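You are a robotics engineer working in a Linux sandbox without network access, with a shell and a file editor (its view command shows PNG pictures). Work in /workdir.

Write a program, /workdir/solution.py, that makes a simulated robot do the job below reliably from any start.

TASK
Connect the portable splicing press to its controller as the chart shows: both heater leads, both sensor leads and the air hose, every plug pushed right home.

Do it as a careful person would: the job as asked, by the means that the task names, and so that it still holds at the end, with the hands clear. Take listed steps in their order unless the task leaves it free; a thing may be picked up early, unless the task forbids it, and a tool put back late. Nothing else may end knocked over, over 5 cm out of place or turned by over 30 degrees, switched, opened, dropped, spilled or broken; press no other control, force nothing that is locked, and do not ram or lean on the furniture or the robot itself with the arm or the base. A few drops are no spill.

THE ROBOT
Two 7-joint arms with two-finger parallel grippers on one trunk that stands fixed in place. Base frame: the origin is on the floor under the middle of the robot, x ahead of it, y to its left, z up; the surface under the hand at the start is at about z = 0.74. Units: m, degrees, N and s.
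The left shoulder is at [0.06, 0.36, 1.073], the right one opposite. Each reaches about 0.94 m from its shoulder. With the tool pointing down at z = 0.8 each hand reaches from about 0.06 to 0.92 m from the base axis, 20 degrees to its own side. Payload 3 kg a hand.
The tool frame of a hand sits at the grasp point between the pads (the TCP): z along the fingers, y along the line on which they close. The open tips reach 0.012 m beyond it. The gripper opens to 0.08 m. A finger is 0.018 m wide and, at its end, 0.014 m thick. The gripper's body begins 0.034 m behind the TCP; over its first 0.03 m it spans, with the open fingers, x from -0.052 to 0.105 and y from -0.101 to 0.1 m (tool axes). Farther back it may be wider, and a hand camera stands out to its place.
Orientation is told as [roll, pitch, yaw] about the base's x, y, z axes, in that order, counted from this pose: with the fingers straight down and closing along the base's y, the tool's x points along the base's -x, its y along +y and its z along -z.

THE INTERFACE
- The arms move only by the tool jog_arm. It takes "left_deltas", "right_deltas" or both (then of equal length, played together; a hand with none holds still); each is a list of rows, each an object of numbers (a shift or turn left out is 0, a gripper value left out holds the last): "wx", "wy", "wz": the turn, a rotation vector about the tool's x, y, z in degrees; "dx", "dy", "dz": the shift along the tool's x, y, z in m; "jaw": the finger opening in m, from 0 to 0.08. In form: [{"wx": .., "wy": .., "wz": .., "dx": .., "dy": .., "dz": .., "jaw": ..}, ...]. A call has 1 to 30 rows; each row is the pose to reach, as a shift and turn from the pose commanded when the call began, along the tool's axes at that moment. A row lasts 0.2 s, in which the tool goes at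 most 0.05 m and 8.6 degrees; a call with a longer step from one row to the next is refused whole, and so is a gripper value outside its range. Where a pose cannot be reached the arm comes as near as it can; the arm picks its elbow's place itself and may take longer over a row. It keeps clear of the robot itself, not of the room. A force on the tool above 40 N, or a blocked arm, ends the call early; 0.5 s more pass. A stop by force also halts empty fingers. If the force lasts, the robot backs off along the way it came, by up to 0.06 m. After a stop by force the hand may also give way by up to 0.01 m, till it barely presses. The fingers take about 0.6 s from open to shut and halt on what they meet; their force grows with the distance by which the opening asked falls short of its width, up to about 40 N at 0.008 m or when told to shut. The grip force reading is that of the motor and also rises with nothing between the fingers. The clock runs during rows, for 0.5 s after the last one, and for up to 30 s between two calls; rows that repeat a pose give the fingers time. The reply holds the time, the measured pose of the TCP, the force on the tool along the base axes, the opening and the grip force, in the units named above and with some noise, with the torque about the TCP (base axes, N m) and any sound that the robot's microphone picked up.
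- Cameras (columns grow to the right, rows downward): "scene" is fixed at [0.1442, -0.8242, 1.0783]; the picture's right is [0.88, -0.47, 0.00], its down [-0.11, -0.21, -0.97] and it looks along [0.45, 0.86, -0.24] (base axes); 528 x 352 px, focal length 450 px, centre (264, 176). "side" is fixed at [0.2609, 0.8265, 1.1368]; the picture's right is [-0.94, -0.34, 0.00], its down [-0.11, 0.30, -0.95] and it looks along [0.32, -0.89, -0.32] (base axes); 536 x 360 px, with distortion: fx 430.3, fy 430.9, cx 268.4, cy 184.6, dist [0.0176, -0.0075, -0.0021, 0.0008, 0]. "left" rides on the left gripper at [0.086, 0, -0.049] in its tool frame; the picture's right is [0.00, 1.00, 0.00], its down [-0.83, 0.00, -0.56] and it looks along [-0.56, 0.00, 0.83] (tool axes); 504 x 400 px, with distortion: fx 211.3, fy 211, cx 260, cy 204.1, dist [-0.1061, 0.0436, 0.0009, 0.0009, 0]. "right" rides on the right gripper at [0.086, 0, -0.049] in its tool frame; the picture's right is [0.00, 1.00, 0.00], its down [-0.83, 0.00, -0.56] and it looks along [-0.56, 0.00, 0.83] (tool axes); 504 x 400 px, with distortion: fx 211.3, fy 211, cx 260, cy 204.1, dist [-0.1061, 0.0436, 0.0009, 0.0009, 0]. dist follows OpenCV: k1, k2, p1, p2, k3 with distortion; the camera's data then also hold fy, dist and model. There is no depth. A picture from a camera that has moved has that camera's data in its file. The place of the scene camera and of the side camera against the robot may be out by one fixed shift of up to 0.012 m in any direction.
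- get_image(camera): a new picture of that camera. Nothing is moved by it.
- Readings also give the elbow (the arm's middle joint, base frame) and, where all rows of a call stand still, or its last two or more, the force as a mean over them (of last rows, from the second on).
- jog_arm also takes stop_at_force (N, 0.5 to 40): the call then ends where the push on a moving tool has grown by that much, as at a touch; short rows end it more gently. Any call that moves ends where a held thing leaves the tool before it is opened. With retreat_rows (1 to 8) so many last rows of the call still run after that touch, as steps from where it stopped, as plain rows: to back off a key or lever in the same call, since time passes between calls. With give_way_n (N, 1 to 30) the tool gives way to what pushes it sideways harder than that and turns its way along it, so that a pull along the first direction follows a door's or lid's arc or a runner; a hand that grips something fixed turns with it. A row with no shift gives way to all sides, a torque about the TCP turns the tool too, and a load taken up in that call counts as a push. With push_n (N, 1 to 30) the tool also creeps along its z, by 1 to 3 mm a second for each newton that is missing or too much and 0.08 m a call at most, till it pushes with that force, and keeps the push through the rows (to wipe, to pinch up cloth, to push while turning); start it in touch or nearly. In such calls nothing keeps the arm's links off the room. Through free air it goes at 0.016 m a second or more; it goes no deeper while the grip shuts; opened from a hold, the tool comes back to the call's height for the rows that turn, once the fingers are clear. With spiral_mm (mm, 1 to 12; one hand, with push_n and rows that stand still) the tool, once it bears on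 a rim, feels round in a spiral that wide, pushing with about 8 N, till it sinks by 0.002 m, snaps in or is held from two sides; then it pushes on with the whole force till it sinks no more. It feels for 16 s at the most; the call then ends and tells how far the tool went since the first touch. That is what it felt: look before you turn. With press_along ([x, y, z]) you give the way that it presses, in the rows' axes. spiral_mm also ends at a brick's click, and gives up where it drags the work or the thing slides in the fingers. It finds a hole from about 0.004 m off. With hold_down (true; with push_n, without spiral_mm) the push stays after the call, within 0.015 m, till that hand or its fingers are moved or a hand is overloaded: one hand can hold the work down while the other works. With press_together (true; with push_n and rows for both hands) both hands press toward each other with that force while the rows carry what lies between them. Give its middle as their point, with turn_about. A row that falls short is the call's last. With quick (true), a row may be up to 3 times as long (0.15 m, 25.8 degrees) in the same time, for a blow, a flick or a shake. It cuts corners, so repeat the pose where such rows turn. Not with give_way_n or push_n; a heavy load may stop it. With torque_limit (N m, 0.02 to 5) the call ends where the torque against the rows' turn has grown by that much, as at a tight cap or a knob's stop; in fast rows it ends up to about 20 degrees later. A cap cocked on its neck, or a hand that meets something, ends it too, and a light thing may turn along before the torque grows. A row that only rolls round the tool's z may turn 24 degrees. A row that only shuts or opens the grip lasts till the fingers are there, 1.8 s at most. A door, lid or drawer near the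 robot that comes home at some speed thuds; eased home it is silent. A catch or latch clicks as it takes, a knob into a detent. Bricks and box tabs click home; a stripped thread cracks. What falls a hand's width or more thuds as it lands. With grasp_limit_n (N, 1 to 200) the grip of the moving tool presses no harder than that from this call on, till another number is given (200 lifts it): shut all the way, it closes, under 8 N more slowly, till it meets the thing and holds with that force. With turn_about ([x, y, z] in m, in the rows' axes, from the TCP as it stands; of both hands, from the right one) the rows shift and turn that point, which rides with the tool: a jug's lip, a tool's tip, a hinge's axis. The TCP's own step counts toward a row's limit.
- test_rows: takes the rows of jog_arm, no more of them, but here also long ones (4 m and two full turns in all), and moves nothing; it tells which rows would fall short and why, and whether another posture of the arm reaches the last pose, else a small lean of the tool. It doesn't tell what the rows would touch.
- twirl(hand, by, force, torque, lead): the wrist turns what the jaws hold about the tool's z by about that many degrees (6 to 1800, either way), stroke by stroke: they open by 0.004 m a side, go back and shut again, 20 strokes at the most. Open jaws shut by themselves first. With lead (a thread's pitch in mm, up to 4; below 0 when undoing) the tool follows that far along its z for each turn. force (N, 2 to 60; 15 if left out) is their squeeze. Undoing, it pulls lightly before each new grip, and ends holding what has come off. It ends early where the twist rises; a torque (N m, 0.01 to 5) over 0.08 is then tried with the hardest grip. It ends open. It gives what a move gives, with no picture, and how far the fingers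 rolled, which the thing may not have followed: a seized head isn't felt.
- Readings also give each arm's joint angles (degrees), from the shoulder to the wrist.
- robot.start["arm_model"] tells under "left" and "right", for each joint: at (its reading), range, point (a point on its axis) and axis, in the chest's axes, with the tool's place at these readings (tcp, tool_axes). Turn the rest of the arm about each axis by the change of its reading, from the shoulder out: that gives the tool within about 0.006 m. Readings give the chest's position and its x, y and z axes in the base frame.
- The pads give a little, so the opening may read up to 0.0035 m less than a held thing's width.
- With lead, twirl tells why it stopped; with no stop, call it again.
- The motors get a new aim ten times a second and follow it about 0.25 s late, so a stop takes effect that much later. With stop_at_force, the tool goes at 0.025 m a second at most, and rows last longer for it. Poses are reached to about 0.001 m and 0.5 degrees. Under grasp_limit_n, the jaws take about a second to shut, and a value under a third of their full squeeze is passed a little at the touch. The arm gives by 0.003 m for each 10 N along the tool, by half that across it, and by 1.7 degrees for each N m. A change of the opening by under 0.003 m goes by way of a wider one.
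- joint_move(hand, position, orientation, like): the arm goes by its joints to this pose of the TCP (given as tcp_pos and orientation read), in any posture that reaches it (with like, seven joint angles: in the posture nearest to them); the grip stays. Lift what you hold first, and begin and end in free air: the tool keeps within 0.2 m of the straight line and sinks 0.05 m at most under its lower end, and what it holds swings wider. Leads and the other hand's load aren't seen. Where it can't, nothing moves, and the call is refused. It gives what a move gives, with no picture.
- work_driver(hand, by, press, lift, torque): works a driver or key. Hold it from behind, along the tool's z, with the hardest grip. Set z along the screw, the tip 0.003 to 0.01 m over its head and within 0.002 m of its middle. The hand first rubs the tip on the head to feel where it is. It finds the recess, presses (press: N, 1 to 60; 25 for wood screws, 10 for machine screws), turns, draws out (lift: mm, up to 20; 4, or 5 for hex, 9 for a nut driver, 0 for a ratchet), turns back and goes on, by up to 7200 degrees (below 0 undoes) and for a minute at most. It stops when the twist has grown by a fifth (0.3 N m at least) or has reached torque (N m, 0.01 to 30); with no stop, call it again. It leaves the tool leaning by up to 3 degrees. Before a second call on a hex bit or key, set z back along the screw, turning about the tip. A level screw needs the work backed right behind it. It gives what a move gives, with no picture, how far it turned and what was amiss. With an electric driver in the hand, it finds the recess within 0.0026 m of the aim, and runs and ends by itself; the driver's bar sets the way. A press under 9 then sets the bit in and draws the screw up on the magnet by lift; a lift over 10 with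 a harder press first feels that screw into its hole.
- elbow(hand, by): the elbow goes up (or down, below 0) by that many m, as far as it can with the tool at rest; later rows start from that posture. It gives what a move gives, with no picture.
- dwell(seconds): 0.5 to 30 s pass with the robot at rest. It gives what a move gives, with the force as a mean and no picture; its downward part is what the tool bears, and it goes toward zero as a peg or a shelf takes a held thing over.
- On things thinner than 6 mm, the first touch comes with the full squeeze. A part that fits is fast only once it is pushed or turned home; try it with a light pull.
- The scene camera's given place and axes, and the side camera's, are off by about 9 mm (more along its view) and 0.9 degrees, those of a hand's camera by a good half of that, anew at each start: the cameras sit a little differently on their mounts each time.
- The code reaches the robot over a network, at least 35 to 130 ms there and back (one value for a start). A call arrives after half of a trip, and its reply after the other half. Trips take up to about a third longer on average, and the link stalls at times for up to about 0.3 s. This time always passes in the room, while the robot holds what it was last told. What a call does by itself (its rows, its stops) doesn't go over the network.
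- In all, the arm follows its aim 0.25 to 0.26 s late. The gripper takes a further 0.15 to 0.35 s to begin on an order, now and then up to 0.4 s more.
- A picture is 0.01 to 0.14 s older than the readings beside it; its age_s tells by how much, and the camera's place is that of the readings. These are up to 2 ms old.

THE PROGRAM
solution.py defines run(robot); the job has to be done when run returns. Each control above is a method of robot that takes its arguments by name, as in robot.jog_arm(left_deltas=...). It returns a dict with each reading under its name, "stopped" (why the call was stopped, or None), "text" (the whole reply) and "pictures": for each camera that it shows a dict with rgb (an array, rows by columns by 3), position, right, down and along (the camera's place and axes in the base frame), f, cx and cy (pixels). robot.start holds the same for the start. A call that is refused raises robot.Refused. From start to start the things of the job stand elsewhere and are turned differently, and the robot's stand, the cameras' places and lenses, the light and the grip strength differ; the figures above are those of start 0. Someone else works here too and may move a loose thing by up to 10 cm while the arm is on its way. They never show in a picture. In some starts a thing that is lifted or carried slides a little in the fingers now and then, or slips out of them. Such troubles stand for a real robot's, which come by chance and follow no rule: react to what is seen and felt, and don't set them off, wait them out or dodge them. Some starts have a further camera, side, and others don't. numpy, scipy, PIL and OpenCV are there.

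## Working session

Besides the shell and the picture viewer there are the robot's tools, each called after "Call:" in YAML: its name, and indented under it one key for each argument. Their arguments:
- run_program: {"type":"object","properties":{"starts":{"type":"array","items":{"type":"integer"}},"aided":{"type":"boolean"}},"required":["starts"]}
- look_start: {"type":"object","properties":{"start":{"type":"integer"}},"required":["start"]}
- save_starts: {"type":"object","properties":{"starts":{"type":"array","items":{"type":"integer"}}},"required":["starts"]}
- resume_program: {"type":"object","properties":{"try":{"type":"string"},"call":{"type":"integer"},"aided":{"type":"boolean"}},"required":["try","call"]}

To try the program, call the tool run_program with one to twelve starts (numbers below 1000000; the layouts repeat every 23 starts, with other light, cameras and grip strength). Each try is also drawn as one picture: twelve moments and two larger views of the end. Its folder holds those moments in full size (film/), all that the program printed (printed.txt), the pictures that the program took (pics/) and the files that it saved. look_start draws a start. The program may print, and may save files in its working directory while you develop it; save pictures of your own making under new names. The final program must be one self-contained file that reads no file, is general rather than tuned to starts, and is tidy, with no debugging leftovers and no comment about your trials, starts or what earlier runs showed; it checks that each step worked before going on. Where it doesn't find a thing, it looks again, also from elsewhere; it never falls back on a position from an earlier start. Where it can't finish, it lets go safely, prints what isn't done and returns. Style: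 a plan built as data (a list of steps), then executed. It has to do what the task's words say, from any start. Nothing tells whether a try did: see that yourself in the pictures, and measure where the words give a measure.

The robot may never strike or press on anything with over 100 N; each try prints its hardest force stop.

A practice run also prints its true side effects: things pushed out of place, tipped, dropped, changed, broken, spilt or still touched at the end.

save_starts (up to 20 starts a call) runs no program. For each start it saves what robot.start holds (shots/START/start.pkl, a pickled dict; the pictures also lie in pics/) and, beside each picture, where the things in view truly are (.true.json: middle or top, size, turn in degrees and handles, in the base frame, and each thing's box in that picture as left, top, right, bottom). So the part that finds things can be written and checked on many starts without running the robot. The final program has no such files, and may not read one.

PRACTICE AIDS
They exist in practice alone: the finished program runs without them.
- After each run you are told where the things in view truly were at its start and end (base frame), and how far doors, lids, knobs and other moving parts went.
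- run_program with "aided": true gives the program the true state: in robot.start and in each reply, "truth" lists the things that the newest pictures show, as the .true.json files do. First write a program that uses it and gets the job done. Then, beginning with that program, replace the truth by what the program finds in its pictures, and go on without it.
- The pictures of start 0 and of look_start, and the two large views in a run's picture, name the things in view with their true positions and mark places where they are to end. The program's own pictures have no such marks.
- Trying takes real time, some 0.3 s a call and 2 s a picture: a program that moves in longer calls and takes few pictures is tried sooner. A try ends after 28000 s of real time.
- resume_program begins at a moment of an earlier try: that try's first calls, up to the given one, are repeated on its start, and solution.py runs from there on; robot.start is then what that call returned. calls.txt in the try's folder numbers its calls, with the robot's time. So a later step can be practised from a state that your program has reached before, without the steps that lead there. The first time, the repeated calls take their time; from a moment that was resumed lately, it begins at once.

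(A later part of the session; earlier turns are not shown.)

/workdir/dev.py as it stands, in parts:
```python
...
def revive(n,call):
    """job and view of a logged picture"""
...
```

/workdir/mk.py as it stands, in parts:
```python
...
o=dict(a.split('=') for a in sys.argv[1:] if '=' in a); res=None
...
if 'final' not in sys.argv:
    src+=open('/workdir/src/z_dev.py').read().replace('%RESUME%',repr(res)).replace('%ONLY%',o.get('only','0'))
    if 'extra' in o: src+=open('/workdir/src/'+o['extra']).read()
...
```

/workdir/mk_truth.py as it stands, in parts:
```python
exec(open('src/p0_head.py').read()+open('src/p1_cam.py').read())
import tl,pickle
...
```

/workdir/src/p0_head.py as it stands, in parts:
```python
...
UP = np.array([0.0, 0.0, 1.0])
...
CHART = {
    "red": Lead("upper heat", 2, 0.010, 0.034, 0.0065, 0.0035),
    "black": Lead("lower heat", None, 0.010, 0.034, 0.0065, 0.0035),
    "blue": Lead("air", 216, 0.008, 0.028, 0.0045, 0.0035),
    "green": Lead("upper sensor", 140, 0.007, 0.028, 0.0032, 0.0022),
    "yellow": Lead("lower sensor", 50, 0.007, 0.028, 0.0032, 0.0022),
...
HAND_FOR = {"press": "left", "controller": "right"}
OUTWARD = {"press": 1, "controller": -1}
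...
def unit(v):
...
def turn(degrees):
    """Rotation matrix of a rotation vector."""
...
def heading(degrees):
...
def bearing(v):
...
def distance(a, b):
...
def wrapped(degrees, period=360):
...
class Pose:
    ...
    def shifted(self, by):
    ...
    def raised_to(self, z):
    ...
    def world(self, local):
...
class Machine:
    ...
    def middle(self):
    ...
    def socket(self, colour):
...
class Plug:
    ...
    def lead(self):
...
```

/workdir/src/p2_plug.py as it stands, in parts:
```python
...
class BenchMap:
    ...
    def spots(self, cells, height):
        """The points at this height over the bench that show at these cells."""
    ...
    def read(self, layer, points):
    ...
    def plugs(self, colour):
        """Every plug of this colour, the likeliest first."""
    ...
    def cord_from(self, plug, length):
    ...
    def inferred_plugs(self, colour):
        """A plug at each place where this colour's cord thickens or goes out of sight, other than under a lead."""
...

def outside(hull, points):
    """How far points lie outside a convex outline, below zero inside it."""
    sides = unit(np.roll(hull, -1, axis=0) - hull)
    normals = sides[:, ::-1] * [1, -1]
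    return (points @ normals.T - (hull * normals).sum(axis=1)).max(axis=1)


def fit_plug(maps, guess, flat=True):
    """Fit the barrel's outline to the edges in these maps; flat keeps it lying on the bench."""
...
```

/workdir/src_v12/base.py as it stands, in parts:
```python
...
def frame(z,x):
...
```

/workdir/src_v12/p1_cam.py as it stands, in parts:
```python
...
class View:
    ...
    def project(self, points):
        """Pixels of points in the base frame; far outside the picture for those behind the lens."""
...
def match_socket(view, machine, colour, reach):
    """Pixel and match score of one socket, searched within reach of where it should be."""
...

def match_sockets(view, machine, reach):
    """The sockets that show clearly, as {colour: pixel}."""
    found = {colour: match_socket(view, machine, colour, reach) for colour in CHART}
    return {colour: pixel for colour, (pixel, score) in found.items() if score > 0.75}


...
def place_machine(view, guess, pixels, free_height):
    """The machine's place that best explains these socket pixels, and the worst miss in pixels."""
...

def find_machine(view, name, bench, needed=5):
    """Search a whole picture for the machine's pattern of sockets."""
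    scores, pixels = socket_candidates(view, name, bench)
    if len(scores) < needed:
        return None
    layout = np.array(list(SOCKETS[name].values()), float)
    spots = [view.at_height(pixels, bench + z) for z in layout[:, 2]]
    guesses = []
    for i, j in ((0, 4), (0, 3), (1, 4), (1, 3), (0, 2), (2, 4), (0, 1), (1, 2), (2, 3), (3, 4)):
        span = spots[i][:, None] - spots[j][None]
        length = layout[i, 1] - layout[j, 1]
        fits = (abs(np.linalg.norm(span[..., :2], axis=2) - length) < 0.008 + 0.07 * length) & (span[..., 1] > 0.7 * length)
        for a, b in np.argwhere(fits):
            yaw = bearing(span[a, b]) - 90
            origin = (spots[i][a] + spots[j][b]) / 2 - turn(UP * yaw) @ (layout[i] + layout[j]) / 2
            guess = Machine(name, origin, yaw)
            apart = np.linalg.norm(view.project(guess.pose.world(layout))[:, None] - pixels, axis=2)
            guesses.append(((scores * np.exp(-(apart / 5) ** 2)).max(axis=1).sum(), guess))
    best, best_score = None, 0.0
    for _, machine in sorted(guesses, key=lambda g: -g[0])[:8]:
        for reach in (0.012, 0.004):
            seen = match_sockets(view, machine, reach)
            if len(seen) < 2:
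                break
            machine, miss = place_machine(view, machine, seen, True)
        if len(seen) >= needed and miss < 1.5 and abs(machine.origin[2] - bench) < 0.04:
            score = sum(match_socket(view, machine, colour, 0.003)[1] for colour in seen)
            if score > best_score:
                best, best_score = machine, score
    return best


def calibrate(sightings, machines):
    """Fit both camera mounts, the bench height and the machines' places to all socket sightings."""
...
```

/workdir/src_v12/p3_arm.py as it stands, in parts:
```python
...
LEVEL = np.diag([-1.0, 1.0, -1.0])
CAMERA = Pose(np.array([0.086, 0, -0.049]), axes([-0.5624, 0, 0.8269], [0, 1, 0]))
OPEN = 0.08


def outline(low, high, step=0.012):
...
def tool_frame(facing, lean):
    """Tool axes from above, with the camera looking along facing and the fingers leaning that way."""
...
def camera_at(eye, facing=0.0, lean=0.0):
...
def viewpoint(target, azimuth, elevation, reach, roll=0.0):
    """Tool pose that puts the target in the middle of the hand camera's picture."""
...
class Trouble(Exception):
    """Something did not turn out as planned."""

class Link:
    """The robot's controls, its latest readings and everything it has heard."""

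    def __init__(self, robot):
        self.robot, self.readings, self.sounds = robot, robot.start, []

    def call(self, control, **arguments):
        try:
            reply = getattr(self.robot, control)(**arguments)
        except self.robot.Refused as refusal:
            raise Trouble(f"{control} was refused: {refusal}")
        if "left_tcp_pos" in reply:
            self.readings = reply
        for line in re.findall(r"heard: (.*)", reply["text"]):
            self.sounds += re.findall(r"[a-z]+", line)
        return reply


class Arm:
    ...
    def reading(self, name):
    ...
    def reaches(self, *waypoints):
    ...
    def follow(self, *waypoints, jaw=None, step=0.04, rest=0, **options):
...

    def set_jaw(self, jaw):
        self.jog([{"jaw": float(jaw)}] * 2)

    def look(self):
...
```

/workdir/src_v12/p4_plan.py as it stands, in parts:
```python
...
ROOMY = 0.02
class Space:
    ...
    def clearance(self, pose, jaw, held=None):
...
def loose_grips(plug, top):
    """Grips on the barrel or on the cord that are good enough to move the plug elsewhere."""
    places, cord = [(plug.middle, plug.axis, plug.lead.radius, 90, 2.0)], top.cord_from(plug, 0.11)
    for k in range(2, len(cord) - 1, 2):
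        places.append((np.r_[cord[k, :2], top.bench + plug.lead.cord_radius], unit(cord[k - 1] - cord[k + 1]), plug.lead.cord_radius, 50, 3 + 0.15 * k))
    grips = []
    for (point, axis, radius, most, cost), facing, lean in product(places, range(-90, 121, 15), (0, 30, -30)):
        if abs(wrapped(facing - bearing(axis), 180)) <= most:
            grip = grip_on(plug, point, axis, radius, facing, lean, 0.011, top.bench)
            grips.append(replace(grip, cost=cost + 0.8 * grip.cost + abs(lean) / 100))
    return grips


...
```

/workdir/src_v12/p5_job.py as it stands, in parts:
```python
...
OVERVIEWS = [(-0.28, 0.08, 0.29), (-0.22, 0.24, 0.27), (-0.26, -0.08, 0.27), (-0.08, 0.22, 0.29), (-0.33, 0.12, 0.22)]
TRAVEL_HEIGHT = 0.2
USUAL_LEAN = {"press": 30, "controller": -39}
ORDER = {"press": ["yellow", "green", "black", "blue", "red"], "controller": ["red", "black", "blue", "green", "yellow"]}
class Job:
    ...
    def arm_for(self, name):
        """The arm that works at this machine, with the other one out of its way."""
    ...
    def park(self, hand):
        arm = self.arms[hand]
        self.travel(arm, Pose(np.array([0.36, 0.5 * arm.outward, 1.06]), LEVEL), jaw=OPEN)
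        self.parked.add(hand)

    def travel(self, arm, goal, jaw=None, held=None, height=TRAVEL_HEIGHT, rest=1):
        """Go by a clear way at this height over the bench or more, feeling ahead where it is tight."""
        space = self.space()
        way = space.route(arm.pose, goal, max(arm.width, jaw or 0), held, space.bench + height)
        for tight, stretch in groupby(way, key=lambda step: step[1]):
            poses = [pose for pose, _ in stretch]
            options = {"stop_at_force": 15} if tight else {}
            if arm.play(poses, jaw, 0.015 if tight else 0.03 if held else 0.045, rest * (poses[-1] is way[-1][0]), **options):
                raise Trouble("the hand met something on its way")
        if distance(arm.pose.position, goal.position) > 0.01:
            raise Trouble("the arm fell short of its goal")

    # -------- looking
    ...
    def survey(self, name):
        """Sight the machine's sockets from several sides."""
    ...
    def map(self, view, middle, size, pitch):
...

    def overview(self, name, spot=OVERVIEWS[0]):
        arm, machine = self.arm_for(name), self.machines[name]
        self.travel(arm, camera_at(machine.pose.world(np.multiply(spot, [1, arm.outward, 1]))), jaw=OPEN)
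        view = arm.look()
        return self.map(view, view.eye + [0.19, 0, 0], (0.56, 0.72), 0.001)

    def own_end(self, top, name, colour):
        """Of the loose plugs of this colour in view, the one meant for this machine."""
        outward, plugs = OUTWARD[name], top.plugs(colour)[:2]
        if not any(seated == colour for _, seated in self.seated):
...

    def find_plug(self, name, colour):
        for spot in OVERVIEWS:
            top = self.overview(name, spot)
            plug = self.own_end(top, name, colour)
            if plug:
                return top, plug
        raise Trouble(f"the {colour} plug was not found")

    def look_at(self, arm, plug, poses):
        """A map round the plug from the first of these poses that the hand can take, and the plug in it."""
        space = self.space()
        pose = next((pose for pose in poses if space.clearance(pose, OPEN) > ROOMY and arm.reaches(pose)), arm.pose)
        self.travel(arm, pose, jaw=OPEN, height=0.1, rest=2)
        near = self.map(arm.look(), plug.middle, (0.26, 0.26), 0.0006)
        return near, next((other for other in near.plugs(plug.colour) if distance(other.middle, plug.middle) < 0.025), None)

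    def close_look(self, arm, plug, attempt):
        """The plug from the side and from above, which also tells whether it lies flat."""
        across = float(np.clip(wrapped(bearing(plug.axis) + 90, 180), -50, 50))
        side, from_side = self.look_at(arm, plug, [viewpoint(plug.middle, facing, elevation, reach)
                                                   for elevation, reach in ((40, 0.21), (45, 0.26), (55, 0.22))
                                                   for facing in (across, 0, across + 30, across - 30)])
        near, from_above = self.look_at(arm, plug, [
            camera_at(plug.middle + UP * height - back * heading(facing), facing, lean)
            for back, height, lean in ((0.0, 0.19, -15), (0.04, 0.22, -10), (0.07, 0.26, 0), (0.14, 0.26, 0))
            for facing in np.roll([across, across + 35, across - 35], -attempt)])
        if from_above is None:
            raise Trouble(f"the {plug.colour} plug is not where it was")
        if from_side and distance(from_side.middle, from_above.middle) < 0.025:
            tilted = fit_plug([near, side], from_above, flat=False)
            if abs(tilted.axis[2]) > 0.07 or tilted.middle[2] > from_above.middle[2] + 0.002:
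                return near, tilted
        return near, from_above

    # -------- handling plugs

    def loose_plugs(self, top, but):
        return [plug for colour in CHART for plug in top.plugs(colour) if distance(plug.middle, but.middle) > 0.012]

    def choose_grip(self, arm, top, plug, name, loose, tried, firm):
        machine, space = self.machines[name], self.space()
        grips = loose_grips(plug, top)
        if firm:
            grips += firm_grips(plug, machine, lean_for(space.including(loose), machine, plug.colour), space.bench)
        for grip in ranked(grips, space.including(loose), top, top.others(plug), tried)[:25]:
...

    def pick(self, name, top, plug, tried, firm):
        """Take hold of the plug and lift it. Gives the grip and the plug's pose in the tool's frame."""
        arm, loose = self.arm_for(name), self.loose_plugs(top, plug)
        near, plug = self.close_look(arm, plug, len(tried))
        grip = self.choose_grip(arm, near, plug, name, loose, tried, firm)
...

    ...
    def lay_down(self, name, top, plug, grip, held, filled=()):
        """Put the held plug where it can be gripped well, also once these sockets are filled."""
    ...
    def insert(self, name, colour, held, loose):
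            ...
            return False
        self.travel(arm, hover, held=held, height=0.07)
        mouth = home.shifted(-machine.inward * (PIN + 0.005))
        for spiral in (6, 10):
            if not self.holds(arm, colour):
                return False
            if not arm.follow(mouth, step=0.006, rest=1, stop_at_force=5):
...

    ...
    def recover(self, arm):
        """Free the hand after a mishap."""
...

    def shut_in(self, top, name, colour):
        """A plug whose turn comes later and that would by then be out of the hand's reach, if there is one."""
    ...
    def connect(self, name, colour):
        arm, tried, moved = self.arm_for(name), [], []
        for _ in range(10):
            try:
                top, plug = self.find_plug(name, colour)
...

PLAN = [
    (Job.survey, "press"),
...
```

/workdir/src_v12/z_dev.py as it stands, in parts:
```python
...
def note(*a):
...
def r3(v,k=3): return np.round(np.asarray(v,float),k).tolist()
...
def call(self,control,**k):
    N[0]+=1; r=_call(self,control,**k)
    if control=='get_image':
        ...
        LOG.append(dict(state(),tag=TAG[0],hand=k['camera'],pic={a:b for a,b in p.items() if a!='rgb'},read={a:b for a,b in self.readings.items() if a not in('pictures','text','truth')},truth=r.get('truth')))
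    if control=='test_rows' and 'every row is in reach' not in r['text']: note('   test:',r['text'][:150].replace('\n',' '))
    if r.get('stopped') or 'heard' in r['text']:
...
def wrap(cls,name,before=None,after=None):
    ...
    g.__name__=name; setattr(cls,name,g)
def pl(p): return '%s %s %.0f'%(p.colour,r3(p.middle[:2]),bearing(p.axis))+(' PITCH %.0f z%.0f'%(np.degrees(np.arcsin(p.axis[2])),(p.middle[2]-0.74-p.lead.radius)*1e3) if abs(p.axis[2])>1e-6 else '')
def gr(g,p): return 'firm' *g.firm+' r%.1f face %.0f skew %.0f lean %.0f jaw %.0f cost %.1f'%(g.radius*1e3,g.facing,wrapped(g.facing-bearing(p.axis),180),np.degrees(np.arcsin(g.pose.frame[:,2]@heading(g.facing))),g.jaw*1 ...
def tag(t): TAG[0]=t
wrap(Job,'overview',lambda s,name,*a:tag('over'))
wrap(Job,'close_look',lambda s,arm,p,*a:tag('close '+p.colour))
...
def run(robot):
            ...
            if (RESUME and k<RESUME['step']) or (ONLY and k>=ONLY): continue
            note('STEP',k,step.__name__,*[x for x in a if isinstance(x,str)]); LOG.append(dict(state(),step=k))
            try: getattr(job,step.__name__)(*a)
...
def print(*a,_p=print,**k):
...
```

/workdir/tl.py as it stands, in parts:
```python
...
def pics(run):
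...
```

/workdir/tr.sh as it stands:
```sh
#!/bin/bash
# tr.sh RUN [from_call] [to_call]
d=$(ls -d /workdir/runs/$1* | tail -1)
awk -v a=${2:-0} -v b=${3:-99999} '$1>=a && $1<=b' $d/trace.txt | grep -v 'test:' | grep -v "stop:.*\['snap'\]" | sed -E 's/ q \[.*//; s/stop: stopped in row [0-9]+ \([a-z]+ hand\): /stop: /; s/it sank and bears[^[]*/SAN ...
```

View /workdir/v/a.png

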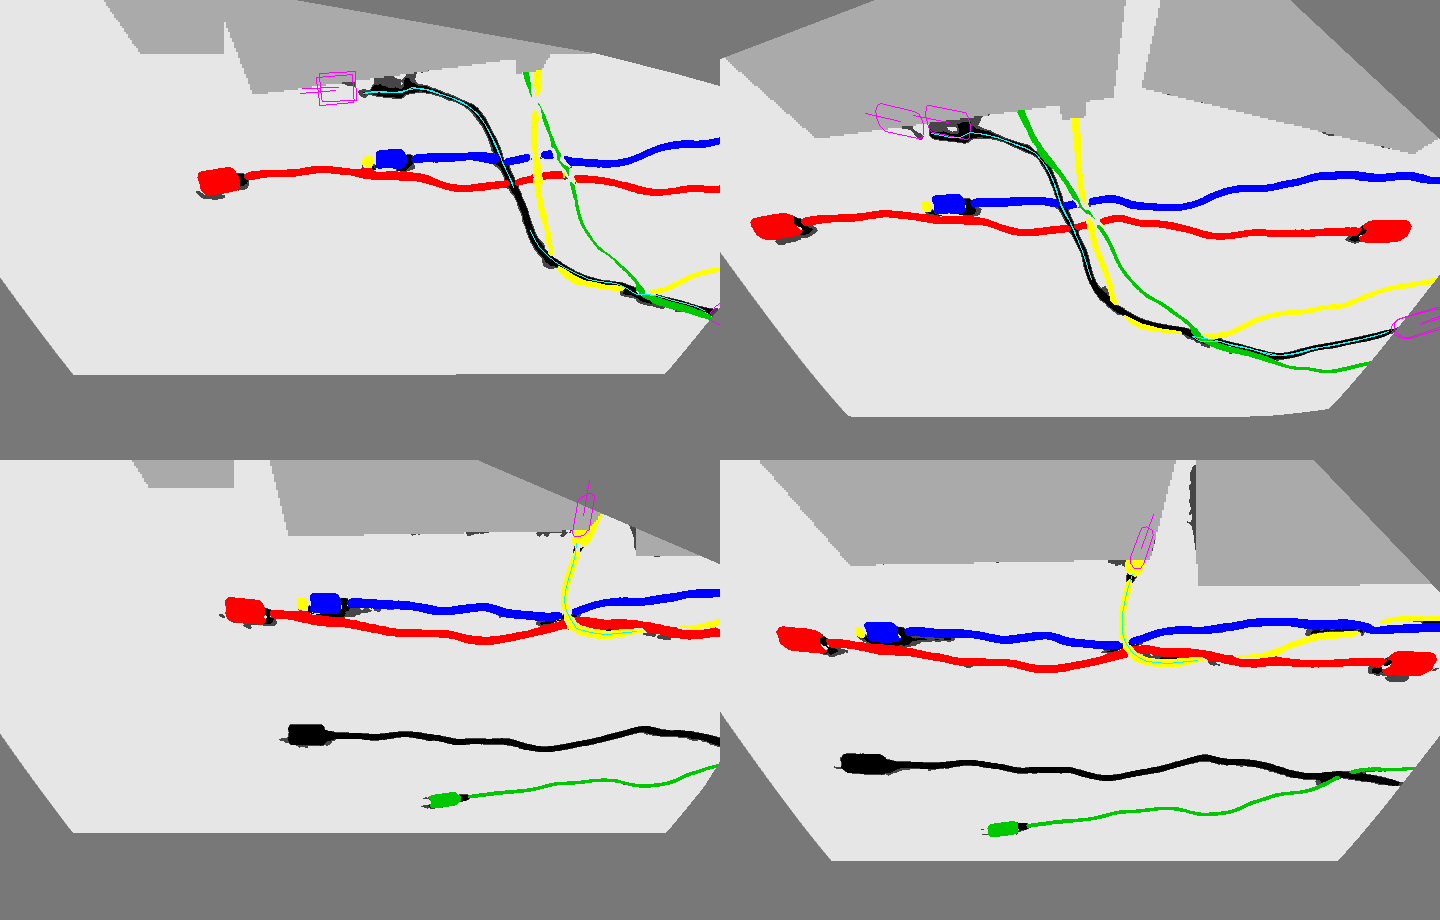

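```bash
cd /workdir && python - <<'E'
from dev import *
for run in ('012_start23','012_start10','012_start30'):
    print(run); last=None
    for l in tl.pics(run):
        if l['tag']=='over' and (last is None or last!='over'):
            print(' ',l['n'],l['hand'][0],np.round(l['read'][l['hand']+'_joint angles']).astype(int).tolist(),end=';')
        last=l['tag']
    print()
E
grep -h 'test:' runs/012_start{10,30,36,23}/trace.txt | sed -E 's/^ *[0-9]+ +[0-9.]+ +test://; s/[0-9]+\.[0-9]+/N/g' | cut -c1-140 | sort | uniq -c | sort -rn | head -8; ./tr.sh 012_start10 | grep -v 'up/lat' | head -90
```

```text
012_start23
  25 l [115, 30, -107, 141, 36, 55, -17];  49 l [118, 26, -109, 142, 32, 52, -14];  76 l [124, 22, -114, 143, 26, 50, -10];  102 l [40, -11, -30, 144, -7, 46, 15];  125 l [4, -9, 5, 143, 1, 46, 9];  150 l [15, -9, -6, 144, -2, 46, 11];  173 l [-20, -11, 30, 144, 7, 46, 4];
012_start10
  27 l [105, -15, -98, 129, -20, 51, 20];  59 l [108, -13, -101, 129, -16, 50, 18];  87 l [107, -76, -80, 124, -73, 90, 51];  118 l [104, -54, -87, 125, -58, 73, 44];  145 l [106, -76, -80, 124, -73, 90, 51];  180 l [105, -69, -82, 124, -68, 84, 49];  203 l [103, -30, -94, 128, -36, 56, 31];  251 l [104, -23, -96, 128, -29, 53, 26];  305 l [106, -15, -99, 129, -19, 50, 19];  340 l [106, -78, -80, 123, -74, 92, 52];  367 r [7, 10, 18, 120, -4, 50, 27];  387 r [9, 10, 16, 121, -3, 50, 27];  419 r [15, 10, 10, 121, -2, 50, 27];  441 r [-5, 10, 31, 121, -7, 50, 30];  466 r [-17, 13, 43, 121, -11, 50, 32];  493 r [-37, 22, 66, 119, -25, 54, 42];  520 r [-43, 30, 74, 118, -34, 58, 48];
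012_start30
  27 l [59, 11, -40, 122, 9, 50, 14];  49 l [68, 13, -49, 122, 12, 50, 12];  73 l [62, 12, -44, 122, 11, 50, 12];  98 l [52, 10, -32, 122, 7, 50, 15];  123 l [44, 9, -24, 122, 5, 50, 17];  147 l [8, 9, 12, 122, -2, 50, 22];  172 l [46, 9, -27, 122, 6, 50, 16];  192 l [71, 14, -53, 122, 15, 51, 10];  219 r [-1, 12, 12, 117, -3, 52, 13];  245 r [-5, 12, 16, 117, -4, 51, 13];  267 r [8, 12, 3, 117, 0, 51, 10];  291 r [22, 12, -12, 118, 3, 51, 8];  312 r [-39, 18, 52, 117, -18, 53, 22];  339 r [-54, 30, 70, 116, -33, 58, 32];
     63  left hand would fall short: row 1, 2 (row 1: joint 1, 7 at its end (1 is at the shoulder); short by N m and N degrees; another posture of t
      8  left hand would fall short: row 1, 2 (row 1: joint 2, 7 at its end (1 is at the shoulder); short by N m and N degrees; another posture of t
      4  left hand would fall short: row 2 (row 2: joint 2, 7 at its end (1 is at the shoulder); short by N m and N degrees; another posture of the 
      2  left hand would fall short: row 1, 2 (row 1: joint 1, 3, 7 at its end (1 is at the shoulder); short by N m and N degrees; another posture o
      1  right hand would fall short: row 1 (row 1: the arm is stretched; short by N m and N degrees; no clear posture reaches the last pose from he
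      1  left hand would fall short: row 1 (row 1: the arm is stretched; short by N m and N degrees; no clear posture reaches the last pose from her
0 STEP 0 survey press
12 STEP 1 survey controller
24 STEP 2 calibrate
24 STEP 3 connect press yellow
36 grip yellow [0.601,0.379] 88 r7.0 face -90 skew 2 lean 0 jaw 26 cost 2.6 [(90,0)]
43 picked firm=False w 12.3 [13.8,-0.7,5.6]
57 laid [0.607,0.32] face -116
67 grip yellow [0.606,0.32] 64 firm r7.0 face 54 skew -10 lean 30 jaw 32 cost 0.1 [(90,0)]
72 stop: touch [] [0.5989,0.3092,0.7551] [-0.6,-0.4,1.9]
74 picked firm=True w 12.6 [-18.9,-0.4,20.6]
83 insert True [-0.8,-0.6,-0.9] w 12.5
85 STEP 4 connect press green
99 grip green [0.514,0.364] 88 r7.0 face -90 skew 2 lean 0 jaw 26 cost 2.6 [(90,0)]
104 picked firm=False w 12.8 [13.6,-0.9,6.1]
116 laid [0.556,0.452] face -116
125 grip green [0.556,0.452] 66 firm r7.0 face 66 skew 0 lean 30 jaw 27 cost 0.0 [(90,0)]
132 picked firm=True w 12.7 [-17.8,-1.7,19.7]
141 insert True [-1.9,-0.5,0.2] w 12.7
143 STEP 5 connect press black
160 grip black [0.557,0.371] 90 firm r10.0 face 60 skew -30 lean 30 jaw 52 cost 0.6 [(90,0)]
167 picked firm=True w 18.8 [-17.7,-1.3,16.7]
176 insert True [-1.5,0.1,-0.6] w 18.8
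178 STEP 6 connect press blue
187 grip blue [0.712,0.363] 88 r8.0 face -45 skew 47 lean 30 jaw 65 cost 3.8 [(90,0)]
193 picked firm=False w 14.6 [13.1,0.4,3.2]
199 stop: touch [] [0.585,0.3416,0.7573] [-0.2,0.0,1.0]
201 laid [0.585,0.343] face -116
224 grip blue [0.584,0.342] 98 r8.0 face -75 skew 7 lean 0 jaw 30 cost 2.0 [(90,0)]
231 picked firm=False w 14.5 [14.5,1.3,6.2]
247 stop: touch [] [0.5726,0.3386,0.7553] [0.3,0.3,0.6]
249 laid [0.572,0.338] face -116
272 grip blue [0.571,0.351] 95 r8.0 face -90 skew -5 lean 0 jaw 30 cost 2.0 [(90,0)]
279 picked firm=False w 14.5 [13.4,1.8,5.1]
303 laid [0.57,0.377] face -116
320 grip blue [0.571,0.387] 88 firm r8.0 face 58 skew -30 lean 30 jaw 48 cost 0.6 [(90,0)]
327 picked firm=True w 14.4 [-17.7,-1.2,20.7]
336 insert True [-1.8,-1.4,-4.7] w 14.4
338 STEP 7 connect press red
349 grip red [0.643,0.376] 90 firm r10.0 face 60 skew -30 lean 30 jaw 52 cost 1.1 [(90,0)]
356 picked firm=True w 18.8 [-20.3,0.9,18.9]
362 insert True [0.2,-1.6,-3.2] w 18.8
364 STEP 8 connect controller red
374 grip red [0.628,-0.135] -81 r10.0 face 30 skew -69 lean 0 jaw 80 cost 5.0 [(90,0)]
377 stop: touch [] [0.6273,-0.1356,0.7557] [-0.6,0.3,2.5]
379 picked firm=False w 54.6 [5.2,-15.7,5.8]
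383 stop: touch [] [0.5135,0.0186,0.7584] [0.1,-0.5,1.4]
385 laid [0.513,0.019] face 16
394 grip red [0.514,0.017] -113 firm r10.0 face 67 skew 0 lean -39 jaw 33 cost 2.4 [(86,1)]
399 stop: touch [] [0.5147,0.0192,0.7587] [-0.4,-0.5,1.7]
401 picked firm=True w 20.2 [9.7,0.0,19.3]
411 stop: SANK [] [0.7755,0.0365,0.8258] [1.0,1.2,-0.2]
415 insert True [-0.1,-0.5,-2.1] w 18.3
417 STEP 9 connect controller black
426 grip black [0.609,-0.114] -147 r10.0 face 15 skew -18 lean 0 jaw 41 cost 2.7 [(87,3)]
433 picked firm=False w 18.2 [17.1,-0.0,4.8]
439 laid [0.528,-0.064] face 84
440 stop: None ['thud'] [0.5733,-0.1194,0.9827] [-0.6,-0.3,1.0]
448 grip black [0.502,-0.174] -112 firm r10.0 face 98 skew 30 lean -39 jaw 52 cost 1.2 [(90,0)]
455 picked firm=True w 18.8 [11.4,-0.2,17.2]
462 insert True [-0.4,-0.1,3.2] w 18.7
464 STEP 10 connect controller blue
473 grip blue [0.645,-0.123] -62 firm r8.0 face 128 skew 10 lean -39 jaw 34 cost 1.3 [(90,0)]
480 picked firm=True w 14.8 [12.9,0.8,20.1]
489 insert True [0.7,-0.2,-1.1] w 14.8
491 STEP 11 connect controller green
500 grip green [0.467,-0.129] -85 firm r7.0 face 95 skew 0 lean -39 jaw 27 cost 0.0 [(90,0)]
507 picked firm=True w 12.7 [12.4,-0.4,21.1]
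516 insert True [-0.5,-0.6,0.1] w 12.7
518 STEP 12 connect controller yellow
527 grip yellow [0.601,-0.236] -83 firm r7.0 face 97 skew 0 lean -39 jaw 27 cost 0.1 [(90,0)]
535 picked firm=True w 12.3 [12.8,-0.9,21.5]
544 insert True [-0.7,-0.5,0.2] w 12.3
546 STEP 13 park right
547 END
```

```bash
cd /workdir && python - <<'E'
def sub(p,*pairs):
    s=open(p).read()
    for a,b in zip(pairs[::2],pairs[1::2]):
        assert s.count(a)==1,(s.count(a),a); s=s.replace(a,b)
    open(p,'w').write(s)
def between(p,a,b,new):
    s=open(p).read(); i=s.index(a); j=s.index(b,i) if b else len(s); open(p,'w').write(s[:i]+new+s[j:])
open('ed.py','w').write('''def sub(p,*pairs):
    p='/workdir/src/'+p; s=open(p).read()
    for a,b in zip(pairs[::2],pairs[1::2]):
        assert s.count(a)==1,(s.count(a),a); s=s.replace(a,b)
    open(p,'w').write(s)
def between(p,a,b,new):
    p='/workdir/src/'+p; s=open(p).read(); i=s.index(a); j=s.index(b,i) if b else len(s); open(p,'w').write(s[:i]+new+s[j:])
''')
sub('src/p3_arm.py','''class Link:''','''class OutOfReach(Trouble):
    """The arm fell short of its goal."""


class Link:''','''    def set_jaw(''','''    def unwind(self, pose):
        """Come to this pose, high in free air, with the joints far from their ends."""
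        twist = abs(self.reading("joint angles") - EASY_POSTURE)[[0, 2, 4]].max()
        if twist > 40 or distance(self.pose.position, pose.position) > 0.01:
            orientation = Rotation.from_matrix(pose.frame @ LEVEL).as_euler("xyz", degrees=True)
            if self.link.call("joint_move", hand=self.hand, position=pose.position.tolist(),
                              orientation=orientation.tolist(), like=list(EASY_POSTURE))["stopped"]:
                raise Trouble("the arm met something as it changed its posture")

    def set_jaw(''','''OPEN = 0.08
''','''OPEN = 0.08
EASY_POSTURE = (0, 10, 0, 120, 0, 55, 0)
''')
sub('src/p4_plan.py','''    places, cord = [(plug.middle, plug.axis, plug.lead.radius, 90, 2.0)], top.cord_from(plug, 0.11)
    for k in range(2, len(cord) - 1, 2):
        places.append((np.r_[cord[k, :2], top.bench + plug.lead.cord_radius], unit(cord[k - 1] - cord[k + 1]), plug.lead.cord_radius, 50, 3 + 0.15 * k))
''','''    lead, cord = plug.lead, top.cord_from(plug, 0.17)
    places = [(plug.middle, plug.axis, lead.radius, 90, 2.0)] if plug.seen else []
    for k in range(2, len(cord) - 1, 2):
        point = np.r_[cord[k, :2], top.bench + lead.cord_radius]
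        places.append((point, unit(cord[k - 1] - cord[k + 1]), lead.cord_radius, 50, 3 + 0.15 * k))
''')
P='src/p5_job.py'
sub(P,'''        self.travel(arm, Pose(np.array([0.36, 0.5 * arm.outward, 1.06]), LEVEL), jaw=OPEN)
''','''        self.rise_to(arm, Pose(np.array([0.36, 0.5 * arm.outward, 1.06]), LEVEL))
''','''            raise Trouble("the arm fell short of its goal")
''','''            raise OutOfReach("the arm fell short of its goal")

    def rise_to(self, arm, goal):
        """Take the open hand to a pose high over the bench."""
        try:
            self.travel(arm, goal, jaw=OPEN)
        except OutOfReach:
            arm.follow(arm.pose.raised_to(goal.position[2]), stop_at_force=15)
        arm.unwind(goal)
''')
between(P,'    def overview(','    def own_end','''    def look_down(self, name, spot):
        """A wide map of the bench from this spot in the machine's frame."""
        arm = self.arm_for(name)
        self.rise_to(arm, camera_at(self.machines[name].pose.world(spot)))
        view = arm.look()
        self.keep_track(view, name)
        return self.map(view, view.eye + [0.19, 0, 0], (0.56, 0.72), 0.001)

    def keep_track(self, view, name):
        """Correct the machine's place if its empty sockets show that it has moved."""
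        machine, empty = self.machines[name], [colour for colour in CHART if (name, colour) not in self.seated]
        pixels = {colour: pixel for colour, pixel in match_sockets(view, machine, 0.012).items() if colour in empty}
        if not pixels and len(empty) > 2:
            self.machines[name] = find_machine(view, name, machine.origin[2], max(len(empty) - 1, 3), False) or machine
        elif len(pixels) > 1 and max(distance(view.project(machine.socket(c)), pixels[c]) for c in pixels) > 1.5:
            moved, miss = place_machine(view, machine, pixels, False)
            self.machines[name] = moved if miss < 0.6 else machine

''')
between(P,'    def find_plug(','    # -------- handling','''    def find_plug(self, name, colour):
        """A map and the plug in it; where no view shows the plug, the end of its cord tells where it is."""
        inferred = []
        for spot in OVERVIEWS:
            top = self.look_down(name, np.multiply(spot, [1, OUTWARD[name], 1]))
            plug = self.own_end(top, name, colour)
            if plug:
                return top, plug
            inferred += [(top, plug) for plug in top.inferred_plugs(colour)]
        if not inferred:
            raise Trouble(f"the {colour} lead was not found")
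        return max(inferred, key=lambda found: found[1].middle[1] * OUTWARD[name])

    def look_at(self, arm, plug, poses):
        """A map round the plug from the first of these poses that the hand can take, and the plug in it."""
        space = self.space()
        pose = next((pose for pose in poses if space.clearance(pose, OPEN) > ROOMY and arm.reaches(pose)), arm.pose)
        self.travel(arm, pose, jaw=OPEN, height=0.1, rest=2)
        near = self.map(arm.look(), plug.middle, (0.26, 0.26) if plug.seen else (0.4, 0.4), 0.0006)
        return near, nearest(near.plugs(plug.colour), plug, 0.025 if plug.seen else 0.07)

    def close_look(self, arm, plug):
        """The plug from the side and from above, which also tells whether it lies flat."""
        across = float(np.clip(wrapped(bearing(plug.axis) + 90, 180), -50, 50))
        side, from_side = self.look_at(arm, plug, [viewpoint(plug.middle, facing, elevation, reach)
                                                   for elevation, reach in ((40, 0.21), (45, 0.26), (55, 0.22))
                                                   for facing in (across, 0, across + 30, across - 30)])
        for turns in ((0, 35, -35), (-35, 35))[:1 + plug.seen]:
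            near, from_above = self.look_at(arm, plug, [
                camera_at(plug.middle + UP * height - back * heading(across + more), across + more, lean)
                for back, height, lean in ((0.0, 0.19, -15), (0.04, 0.22, -10), (0.07, 0.26, 0), (0.14, 0.26, 0))
                for more in turns])
            if from_above:
                break
        else:
            inferred = nearest(near.inferred_plugs(plug.colour), plug, 0.08)
            if inferred is None:
                raise Trouble(f"the {plug.colour} plug is not where it was")
            return near, inferred
        if from_side and distance(from_side.middle, from_above.middle) < 0.025:
            tilted = fit_plug([near, side], from_above, flat=False)
            if abs(tilted.axis[2]) > 0.07 or tilted.middle[2] > from_above.middle[2] + 0.002:
                return near, tilted
        return near, from_above

    def inspect(self, name):
        """Take note of any socket of this machine that has lost its plug."""
        arm = self.arm_for(name)
        self.rise_to(arm, camera_at(self.machines[name].pose.world([-0.24, 0, 0.29])))
        self.seated -= {(name, colour) for colour in match_sockets(arm.look(), self.machines[name], 0.003)}

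''')
sub(P,'''        if firm:
            grips +=''','''        if firm and plug.seen:
            grips +=''','self.close_look(arm, plug, len(tried))','self.close_look(arm, plug)',
'''        self.travel(arm, hover, held=held, height=0.07)
''','''        try:
            self.travel(arm, hover, held=held, height=0.07)
        except Trouble:
            return False
''','''        arm, machine = self.arm_for(name), self.machines[name]
        anchors =''','''        arm, machine = self.arm_for(name), self.machines[name]
        if arm.width < grip.radius:
            raise Trouble(f"the {plug.colour} plug slipped out of the fingers")
        anchors =''','''    def shut_in(''','''    # -------- freeing a lead that runs behind one of the controller's feet

    def caught_lead(self, name):
        """The colour of a lead that comes out from under the controller on the side of this machine's hand."""
        top = self.look_down("controller", [-0.15, 0.157 * OUTWARD[name], 0.29])
        strip = self.machines["controller"].pose.world([(x, 0.146 * OUTWARD[name], 0.0035) for x in np.arange(-0.04, 0.09, 0.001)])
        return next((colour for colour, lead in CHART.items() if lead.hue and top.read(top.masks[colour], strip).sum() > 2), None)

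    def tip_back(self, arm):
        """Push the controller's display until the front feet are off the bench. Gives the pose to return to."""
        controller = self.machines["controller"]
        ready = Pose(controller.pose.world(BEFORE_DISPLAY), tool_frame(controller.yaw, 35))
        self.travel(arm, ready, jaw=0)
        if not arm.follow(ready.shifted(heading(controller.yaw) * 0.025), step=0.003, rest=1, stop_at_force=5):
            raise Trouble("the fingers did not meet the controller")
        arm.follow(arm.pose.shifted(heading(controller.yaw) * 0.027), step=0.004, rest=1)
        return ready

    def unhook(self, name, colour, tried):
        """Sweep this end of the lead out to the front while the other hand tips the controller back."""
        top, plug = self.find_plug(name, colour)
        grip, held = self.pick(name, top, plug, tried, False)
        arm, controller = self.arm_for(name), self.machines["controller"]
        helper = next(other for other in self.arms.values() if other is not arm)
        corner = controller.pose.world([-0.048, 0.14 * arm.outward, 0.04])
        span = max(distance(corner[:2], arm.pose.position[:2]) + 0.02, 0.13)
        first = min(abs(bearing(arm.pose.position - corner) - controller.yaw), 140)
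        sweep = [Pose(corner + (span + more) * heading(controller.yaw + arm.outward * angle), arm.pose.frame)
                 for angle, more in zip(np.linspace(max(first, 90), 150, 5), np.linspace(0, 0.05, 5))]
        self.travel(arm, sweep[0], held=held, height=0)
        self.parked.discard(helper.hand)
        ready = self.tip_back(helper)
        arm.follow(*sweep[1:], step=0.01, rest=1, stop_at_force=10)
        helper.follow(ready, step=0.003, rest=1)
        moved = np.r_[(arm.pose.position - grip.pose.position)[:2], 0]
        self.lay_down(name, top, replace(plug, middle=plug.middle + moved), replace(grip, pose=grip.pose.shifted(moved)), held)

    def free_leads(self):
        """See to it that no lead is caught under the controller."""
        tried = []
        for name in ("controller", "press"):
            for _ in range(4):
                colour = self.caught_lead(name)
                if colour is None:
                    break
                try:
                    self.unhook(name, colour, tried)
                except Trouble as trouble:
                    print(f"{trouble}; trying again")
                    self.recover(self.arms[HAND_FOR[name]])
        if tried:
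            self.sightings = [sighting for sighting in self.sightings if sighting[1] != "controller"]
            self.survey("controller")
            self.calibrate()

    # -------- connecting

    def shut_in(''','''        arm, tried, moved = self.arm_for(name), [], []
        for _ in range(10):
''','''        if (name, colour) in self.seated:
            return
        arm, tried, moved = self.arm_for(name), [], []
        for _ in range(10):
''','''USUAL_LEAN =''','''BEFORE_DISPLAY = (0.027, 0, 0.127)
USUAL_LEAN =''')
between(P,'PLAN = [',None,'''CONNECTIONS = [(name, colour) for name, order in ORDER.items() for colour in order]

PLAN = [
    (Job.survey, "press"),
    (Job.survey, "controller"),
    (Job.calibrate,),
    (Job.free_leads,),
    *[(Job.connect, name, colour) for name, colour in CONNECTIONS],
    (Job.inspect, "controller"),
    (Job.inspect, "press"),
    *[(Job.connect, name, colour) for name, colour in CONNECTIONS],
    (Job.park, "left"),
    (Job.park, "right"),
]
GROUNDWORK = (Job.survey, Job.calibrate)


def run(robot):
    job = Job(robot)
    for step, *arguments in PLAN:
        try:
            step(job, *arguments)
        except Trouble as trouble:
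            print(f"{step.__name__}: {trouble}")
            if step in GROUNDWORK:
                break
    for name, colour in CONNECTIONS:
        if (name, colour) not in job.seated:
            print(f"Not done: the {colour} plug is not in the {name}'s {CHART[colour].socket} socket.")
''')
sub('src/p1_cam.py','def find_machine(view, name, bench, needed=5):','def find_machine(view, name, bench, needed=5, free_height=True):',
'''            origin = (spots[i][a] + spots[j][b]) / 2 - turn(UP * yaw) @ (layout[i] + layout[j]) / 2
''','''            origin = (spots[i][a] + spots[j][b]) / 2 - turn(UP * yaw) @ (layout[i] + layout[j]) / 2
''','place_machine(view, machine, seen, True)','place_machine(view, machine, seen, free_height)')
sub('src/p2_plug.py','def outside(hull','''def nearest(plugs, to, within):
    return min((plug for plug in plugs if distance(plug.middle, to.middle) < within),
               key=lambda plug: distance(plug.middle, to.middle), default=None)


def outside(hull''')
sub('src/z_dev.py',"wrap(Job,'overview',lambda s,name,*a:tag('over'))","""wrap(Job,'look_down',lambda s,name,*a:tag('over'))
wrap(Job,'inspect',lambda s,name,*a:tag('inspect'),lambda s,r,name:note('  seated',len(s.seated)))
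wrap(Job,'caught_lead',None,lambda s,r,name:r and note('  caught',name,r))
wrap(Job,'tip_back',None,lambda s,r,a:(note('  tipped',r3(a.reading('ft_force'),0),r3(a.pose.position-r.position)),tag('tip'),[x.look() for x in s.arms.values()]))
def kt0(s,v,name): CUR2['m']=s.machines[name]
def kt(s,r,v,name):
    a,b=CUR2['m'],s.machines[name]
    if a is not b: note('  MOVED',name,r3((b.origin-a.origin)*1e3,1),'%.1f'%(b.yaw-a.yaw))
CUR2={}
wrap(Job,'keep_track',kt0,kt)""","""    if control=='test_rows' and""","""    if control=='joint_move': note('   joints:',k['hand'],q0,'->',r3(r[k['hand']+'_joint angles'],0),'%.1fs'%(r['time']-t0))
    if control=='test_rows' and""","    N[0]+=1; r=_call","    t0=self.readings['time']; q0='hand' in k and r3(self.readings[k['hand']+'_joint angles'],0); N[0]+=1; r=_call",
"return '%s %s %.0f'%(p.colour,r3(p.middle[:2]),bearing(p.axis))+","return '%s %s %.0f'%(p.colour,r3(p.middle[:2]),bearing(p.axis))+' UNSEEN'*(not p.seen)+",
"            note('STEP',k,","            if step.__name__=='connect' and tuple(a) in job.seated: continue\n            note('STEP',k,")
E
sed -i "s/grep -v 'test:'/grep -v -e 'test:' -e 'joints:'/" tr.sh
python mk.py only=4; python - <<'E'
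from dev import *
# empty-socket test and keep_track on logged overviews
for run in ('012_start30','012_start36','012_start10'):
    for l in tl.pics(run):
        if l['tag']=='over':
            j,v,_=revive(run,l['n']); name='press' if l['hand']=='left' else 'controller'; m=j.machines[name]; o=[]
            for c in CHART:
                p,s=match_socket(v,m,c,0.012 if (name,c) not in j.seated else 0.003)
                o.append(('[%.2f]'%s if (name,c) in j.seated else '%.2f/%.1f'%(s,distance(p,v.project(m.socket(c))) if p is not None else 0)))
            print(l['n'],*o,end=' | ')
    print()
E
```

```text
27 0.96/0.3 0.94/0.2 0.97/0.2 0.98/0.1 0.97/0.1 | 49 0.96/0.3 0.95/0.3 0.97/0.3 0.96/0.2 0.97/0.3 | 73 0.96/0.4 0.95/0.3 0.98/0.4 0.97/0.3 [0.33] | 98 0.95/0.1 0.95/0.1 0.98/0.1 [0.27] [0.37] | 123 0.96/0.2 [0.39] 0.97/0.2 [0.26] [0.37] | 147 0.96/0.3 [0.36] 0.97/0.3 [0.24] [0.32] | 172 0.96/0.3 [0.39] [0.49] [0.23] [0.28] | 192 0.94/0.2 [0.00] [0.51] [0.24] [0.28] | 219 0.33/7.1 0.59/0.2 0.96/0.2 0.96/0.2 0.96/0.2 | 245 [0.00] 0.63/0.2 0.97/0.2 0.98/0.2 0.97/0.2 | 267 [0.00] [0.58] 0.96/0.2 0.97/0.2 0.97/0.1 | 291 [0.00] [0.58] [0.49] 0.96/0.2 0.97/0.1 | 312 [0.00] [0.58] [0.49] 0.97/0.1 0.98/0.1 | 339 [0.00] [0.57] [0.51] [0.32] 0.98/0.0 | 
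25 0.95/0.2 0.93/0.1 0.97/0.1 0.35/0.1 0.95/0.1 | 47 0.96/0.2 0.94/0.1 0.97/0.1 0.29/0.3 0.95/0.1 | 74 0.95/0.4 0.92/0.2 0.96/0.3 0.29/0.5 [0.39] | 101 0.97/0.1 0.94/0.1 0.98/0.1 [0.09] [0.34] | 129 0.97/0.1 [0.37] 0.97/0.1 [0.11] [0.33] | 153 0.97/0.0 [0.39] 0.98/0.1 [0.08] [0.34] | 181 0.96/0.0 [0.37] [0.50] [0.13] [0.37] | 204 0.96/0.3 [0.39] [0.50] [0.09] [0.35] | 231 0.48/0.4 0.92/0.2 0.96/0.1 0.96/0.0 0.96/0.0 | 260 [0.48] 0.94/0.3 0.95/0.2 0.95/0.2 0.95/0.2 | 286 [0.48] [0.59] 0.95/0.1 0.96/0.2 0.97/0.2 | 311 [0.49] [0.58] [0.61] 0.95/0.1 0.95/0.1 | 338 [0.47] [0.59] [0.64] [0.47] 0.95/0.0 | 
27 0.96/0.2 0.96/0.1 0.98/0.1 0.70/0.3 0.98/0.1 | 59 0.96/0.2 0.95/0.2 0.97/0.3 0.54/0.1 0.97/0.2 | 87 0.96/0.3 0.95/0.2 0.97/0.3 0.77/0.3 [0.42] | 118 0.96/0.3 0.95/0.2 0.97/0.3 0.60/0.1 [0.38] | 145 0.97/0.1 0.96/0.1 0.98/0.1 [0.23] [0.34] | 180 0.96/0.2 [0.38] 0.98/0.2 [0.24] [0.37] | 203 0.97/0.2 [0.36] 0.98/0.2 [0.29] [0.35] | 251 0.97/0.1 [0.35] 0.98/0.1 [0.21] [0.29] | 305 0.97/0.2 [0.35] 0.97/0.3 [0.23] [0.36] | 340 0.97/0.1 [0.00] [0.49] [0.20] [0.32] | 367 0.93/0.3 0.94/0.4 0.95/0.3 0.94/0.3 0.93/0.3 | 387 0.91/0.6 0.94/0.5 0.95/0.5 0.94/0.5 0.94/0.5 | 419 [0.64] 0.94/0.3 0.94/0.3 0.94/0.3 0.94/0.3 | 441 [0.64] 0.92/0.5 0.95/0.4 0.93/0.4 0.93/0.4 | 466 [0.64] [0.58] 0.95/0.4 0.93/0.4 0.93/0.3 | 493 [0.62] [0.59] [0.60] 0.93/0.4 0.93/0.4 | 520 [0.66] [0.62] [0.58] [0.44] 0.94/0.4 | 
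```

```bash
cd /workdir && python - <<'E'
from ed import *
sub('p1_cam.py','def match_sockets(view, machine, reach):','def match_sockets(view, machine, reach, least=0.75):','if score > 0.75}','if score > least}')
sub('p5_job.py','self.machines[name], 0.003)}','self.machines[name], 0.003, 0.85)}')
E
python mk.py only=4
```

```text
(no output)
```

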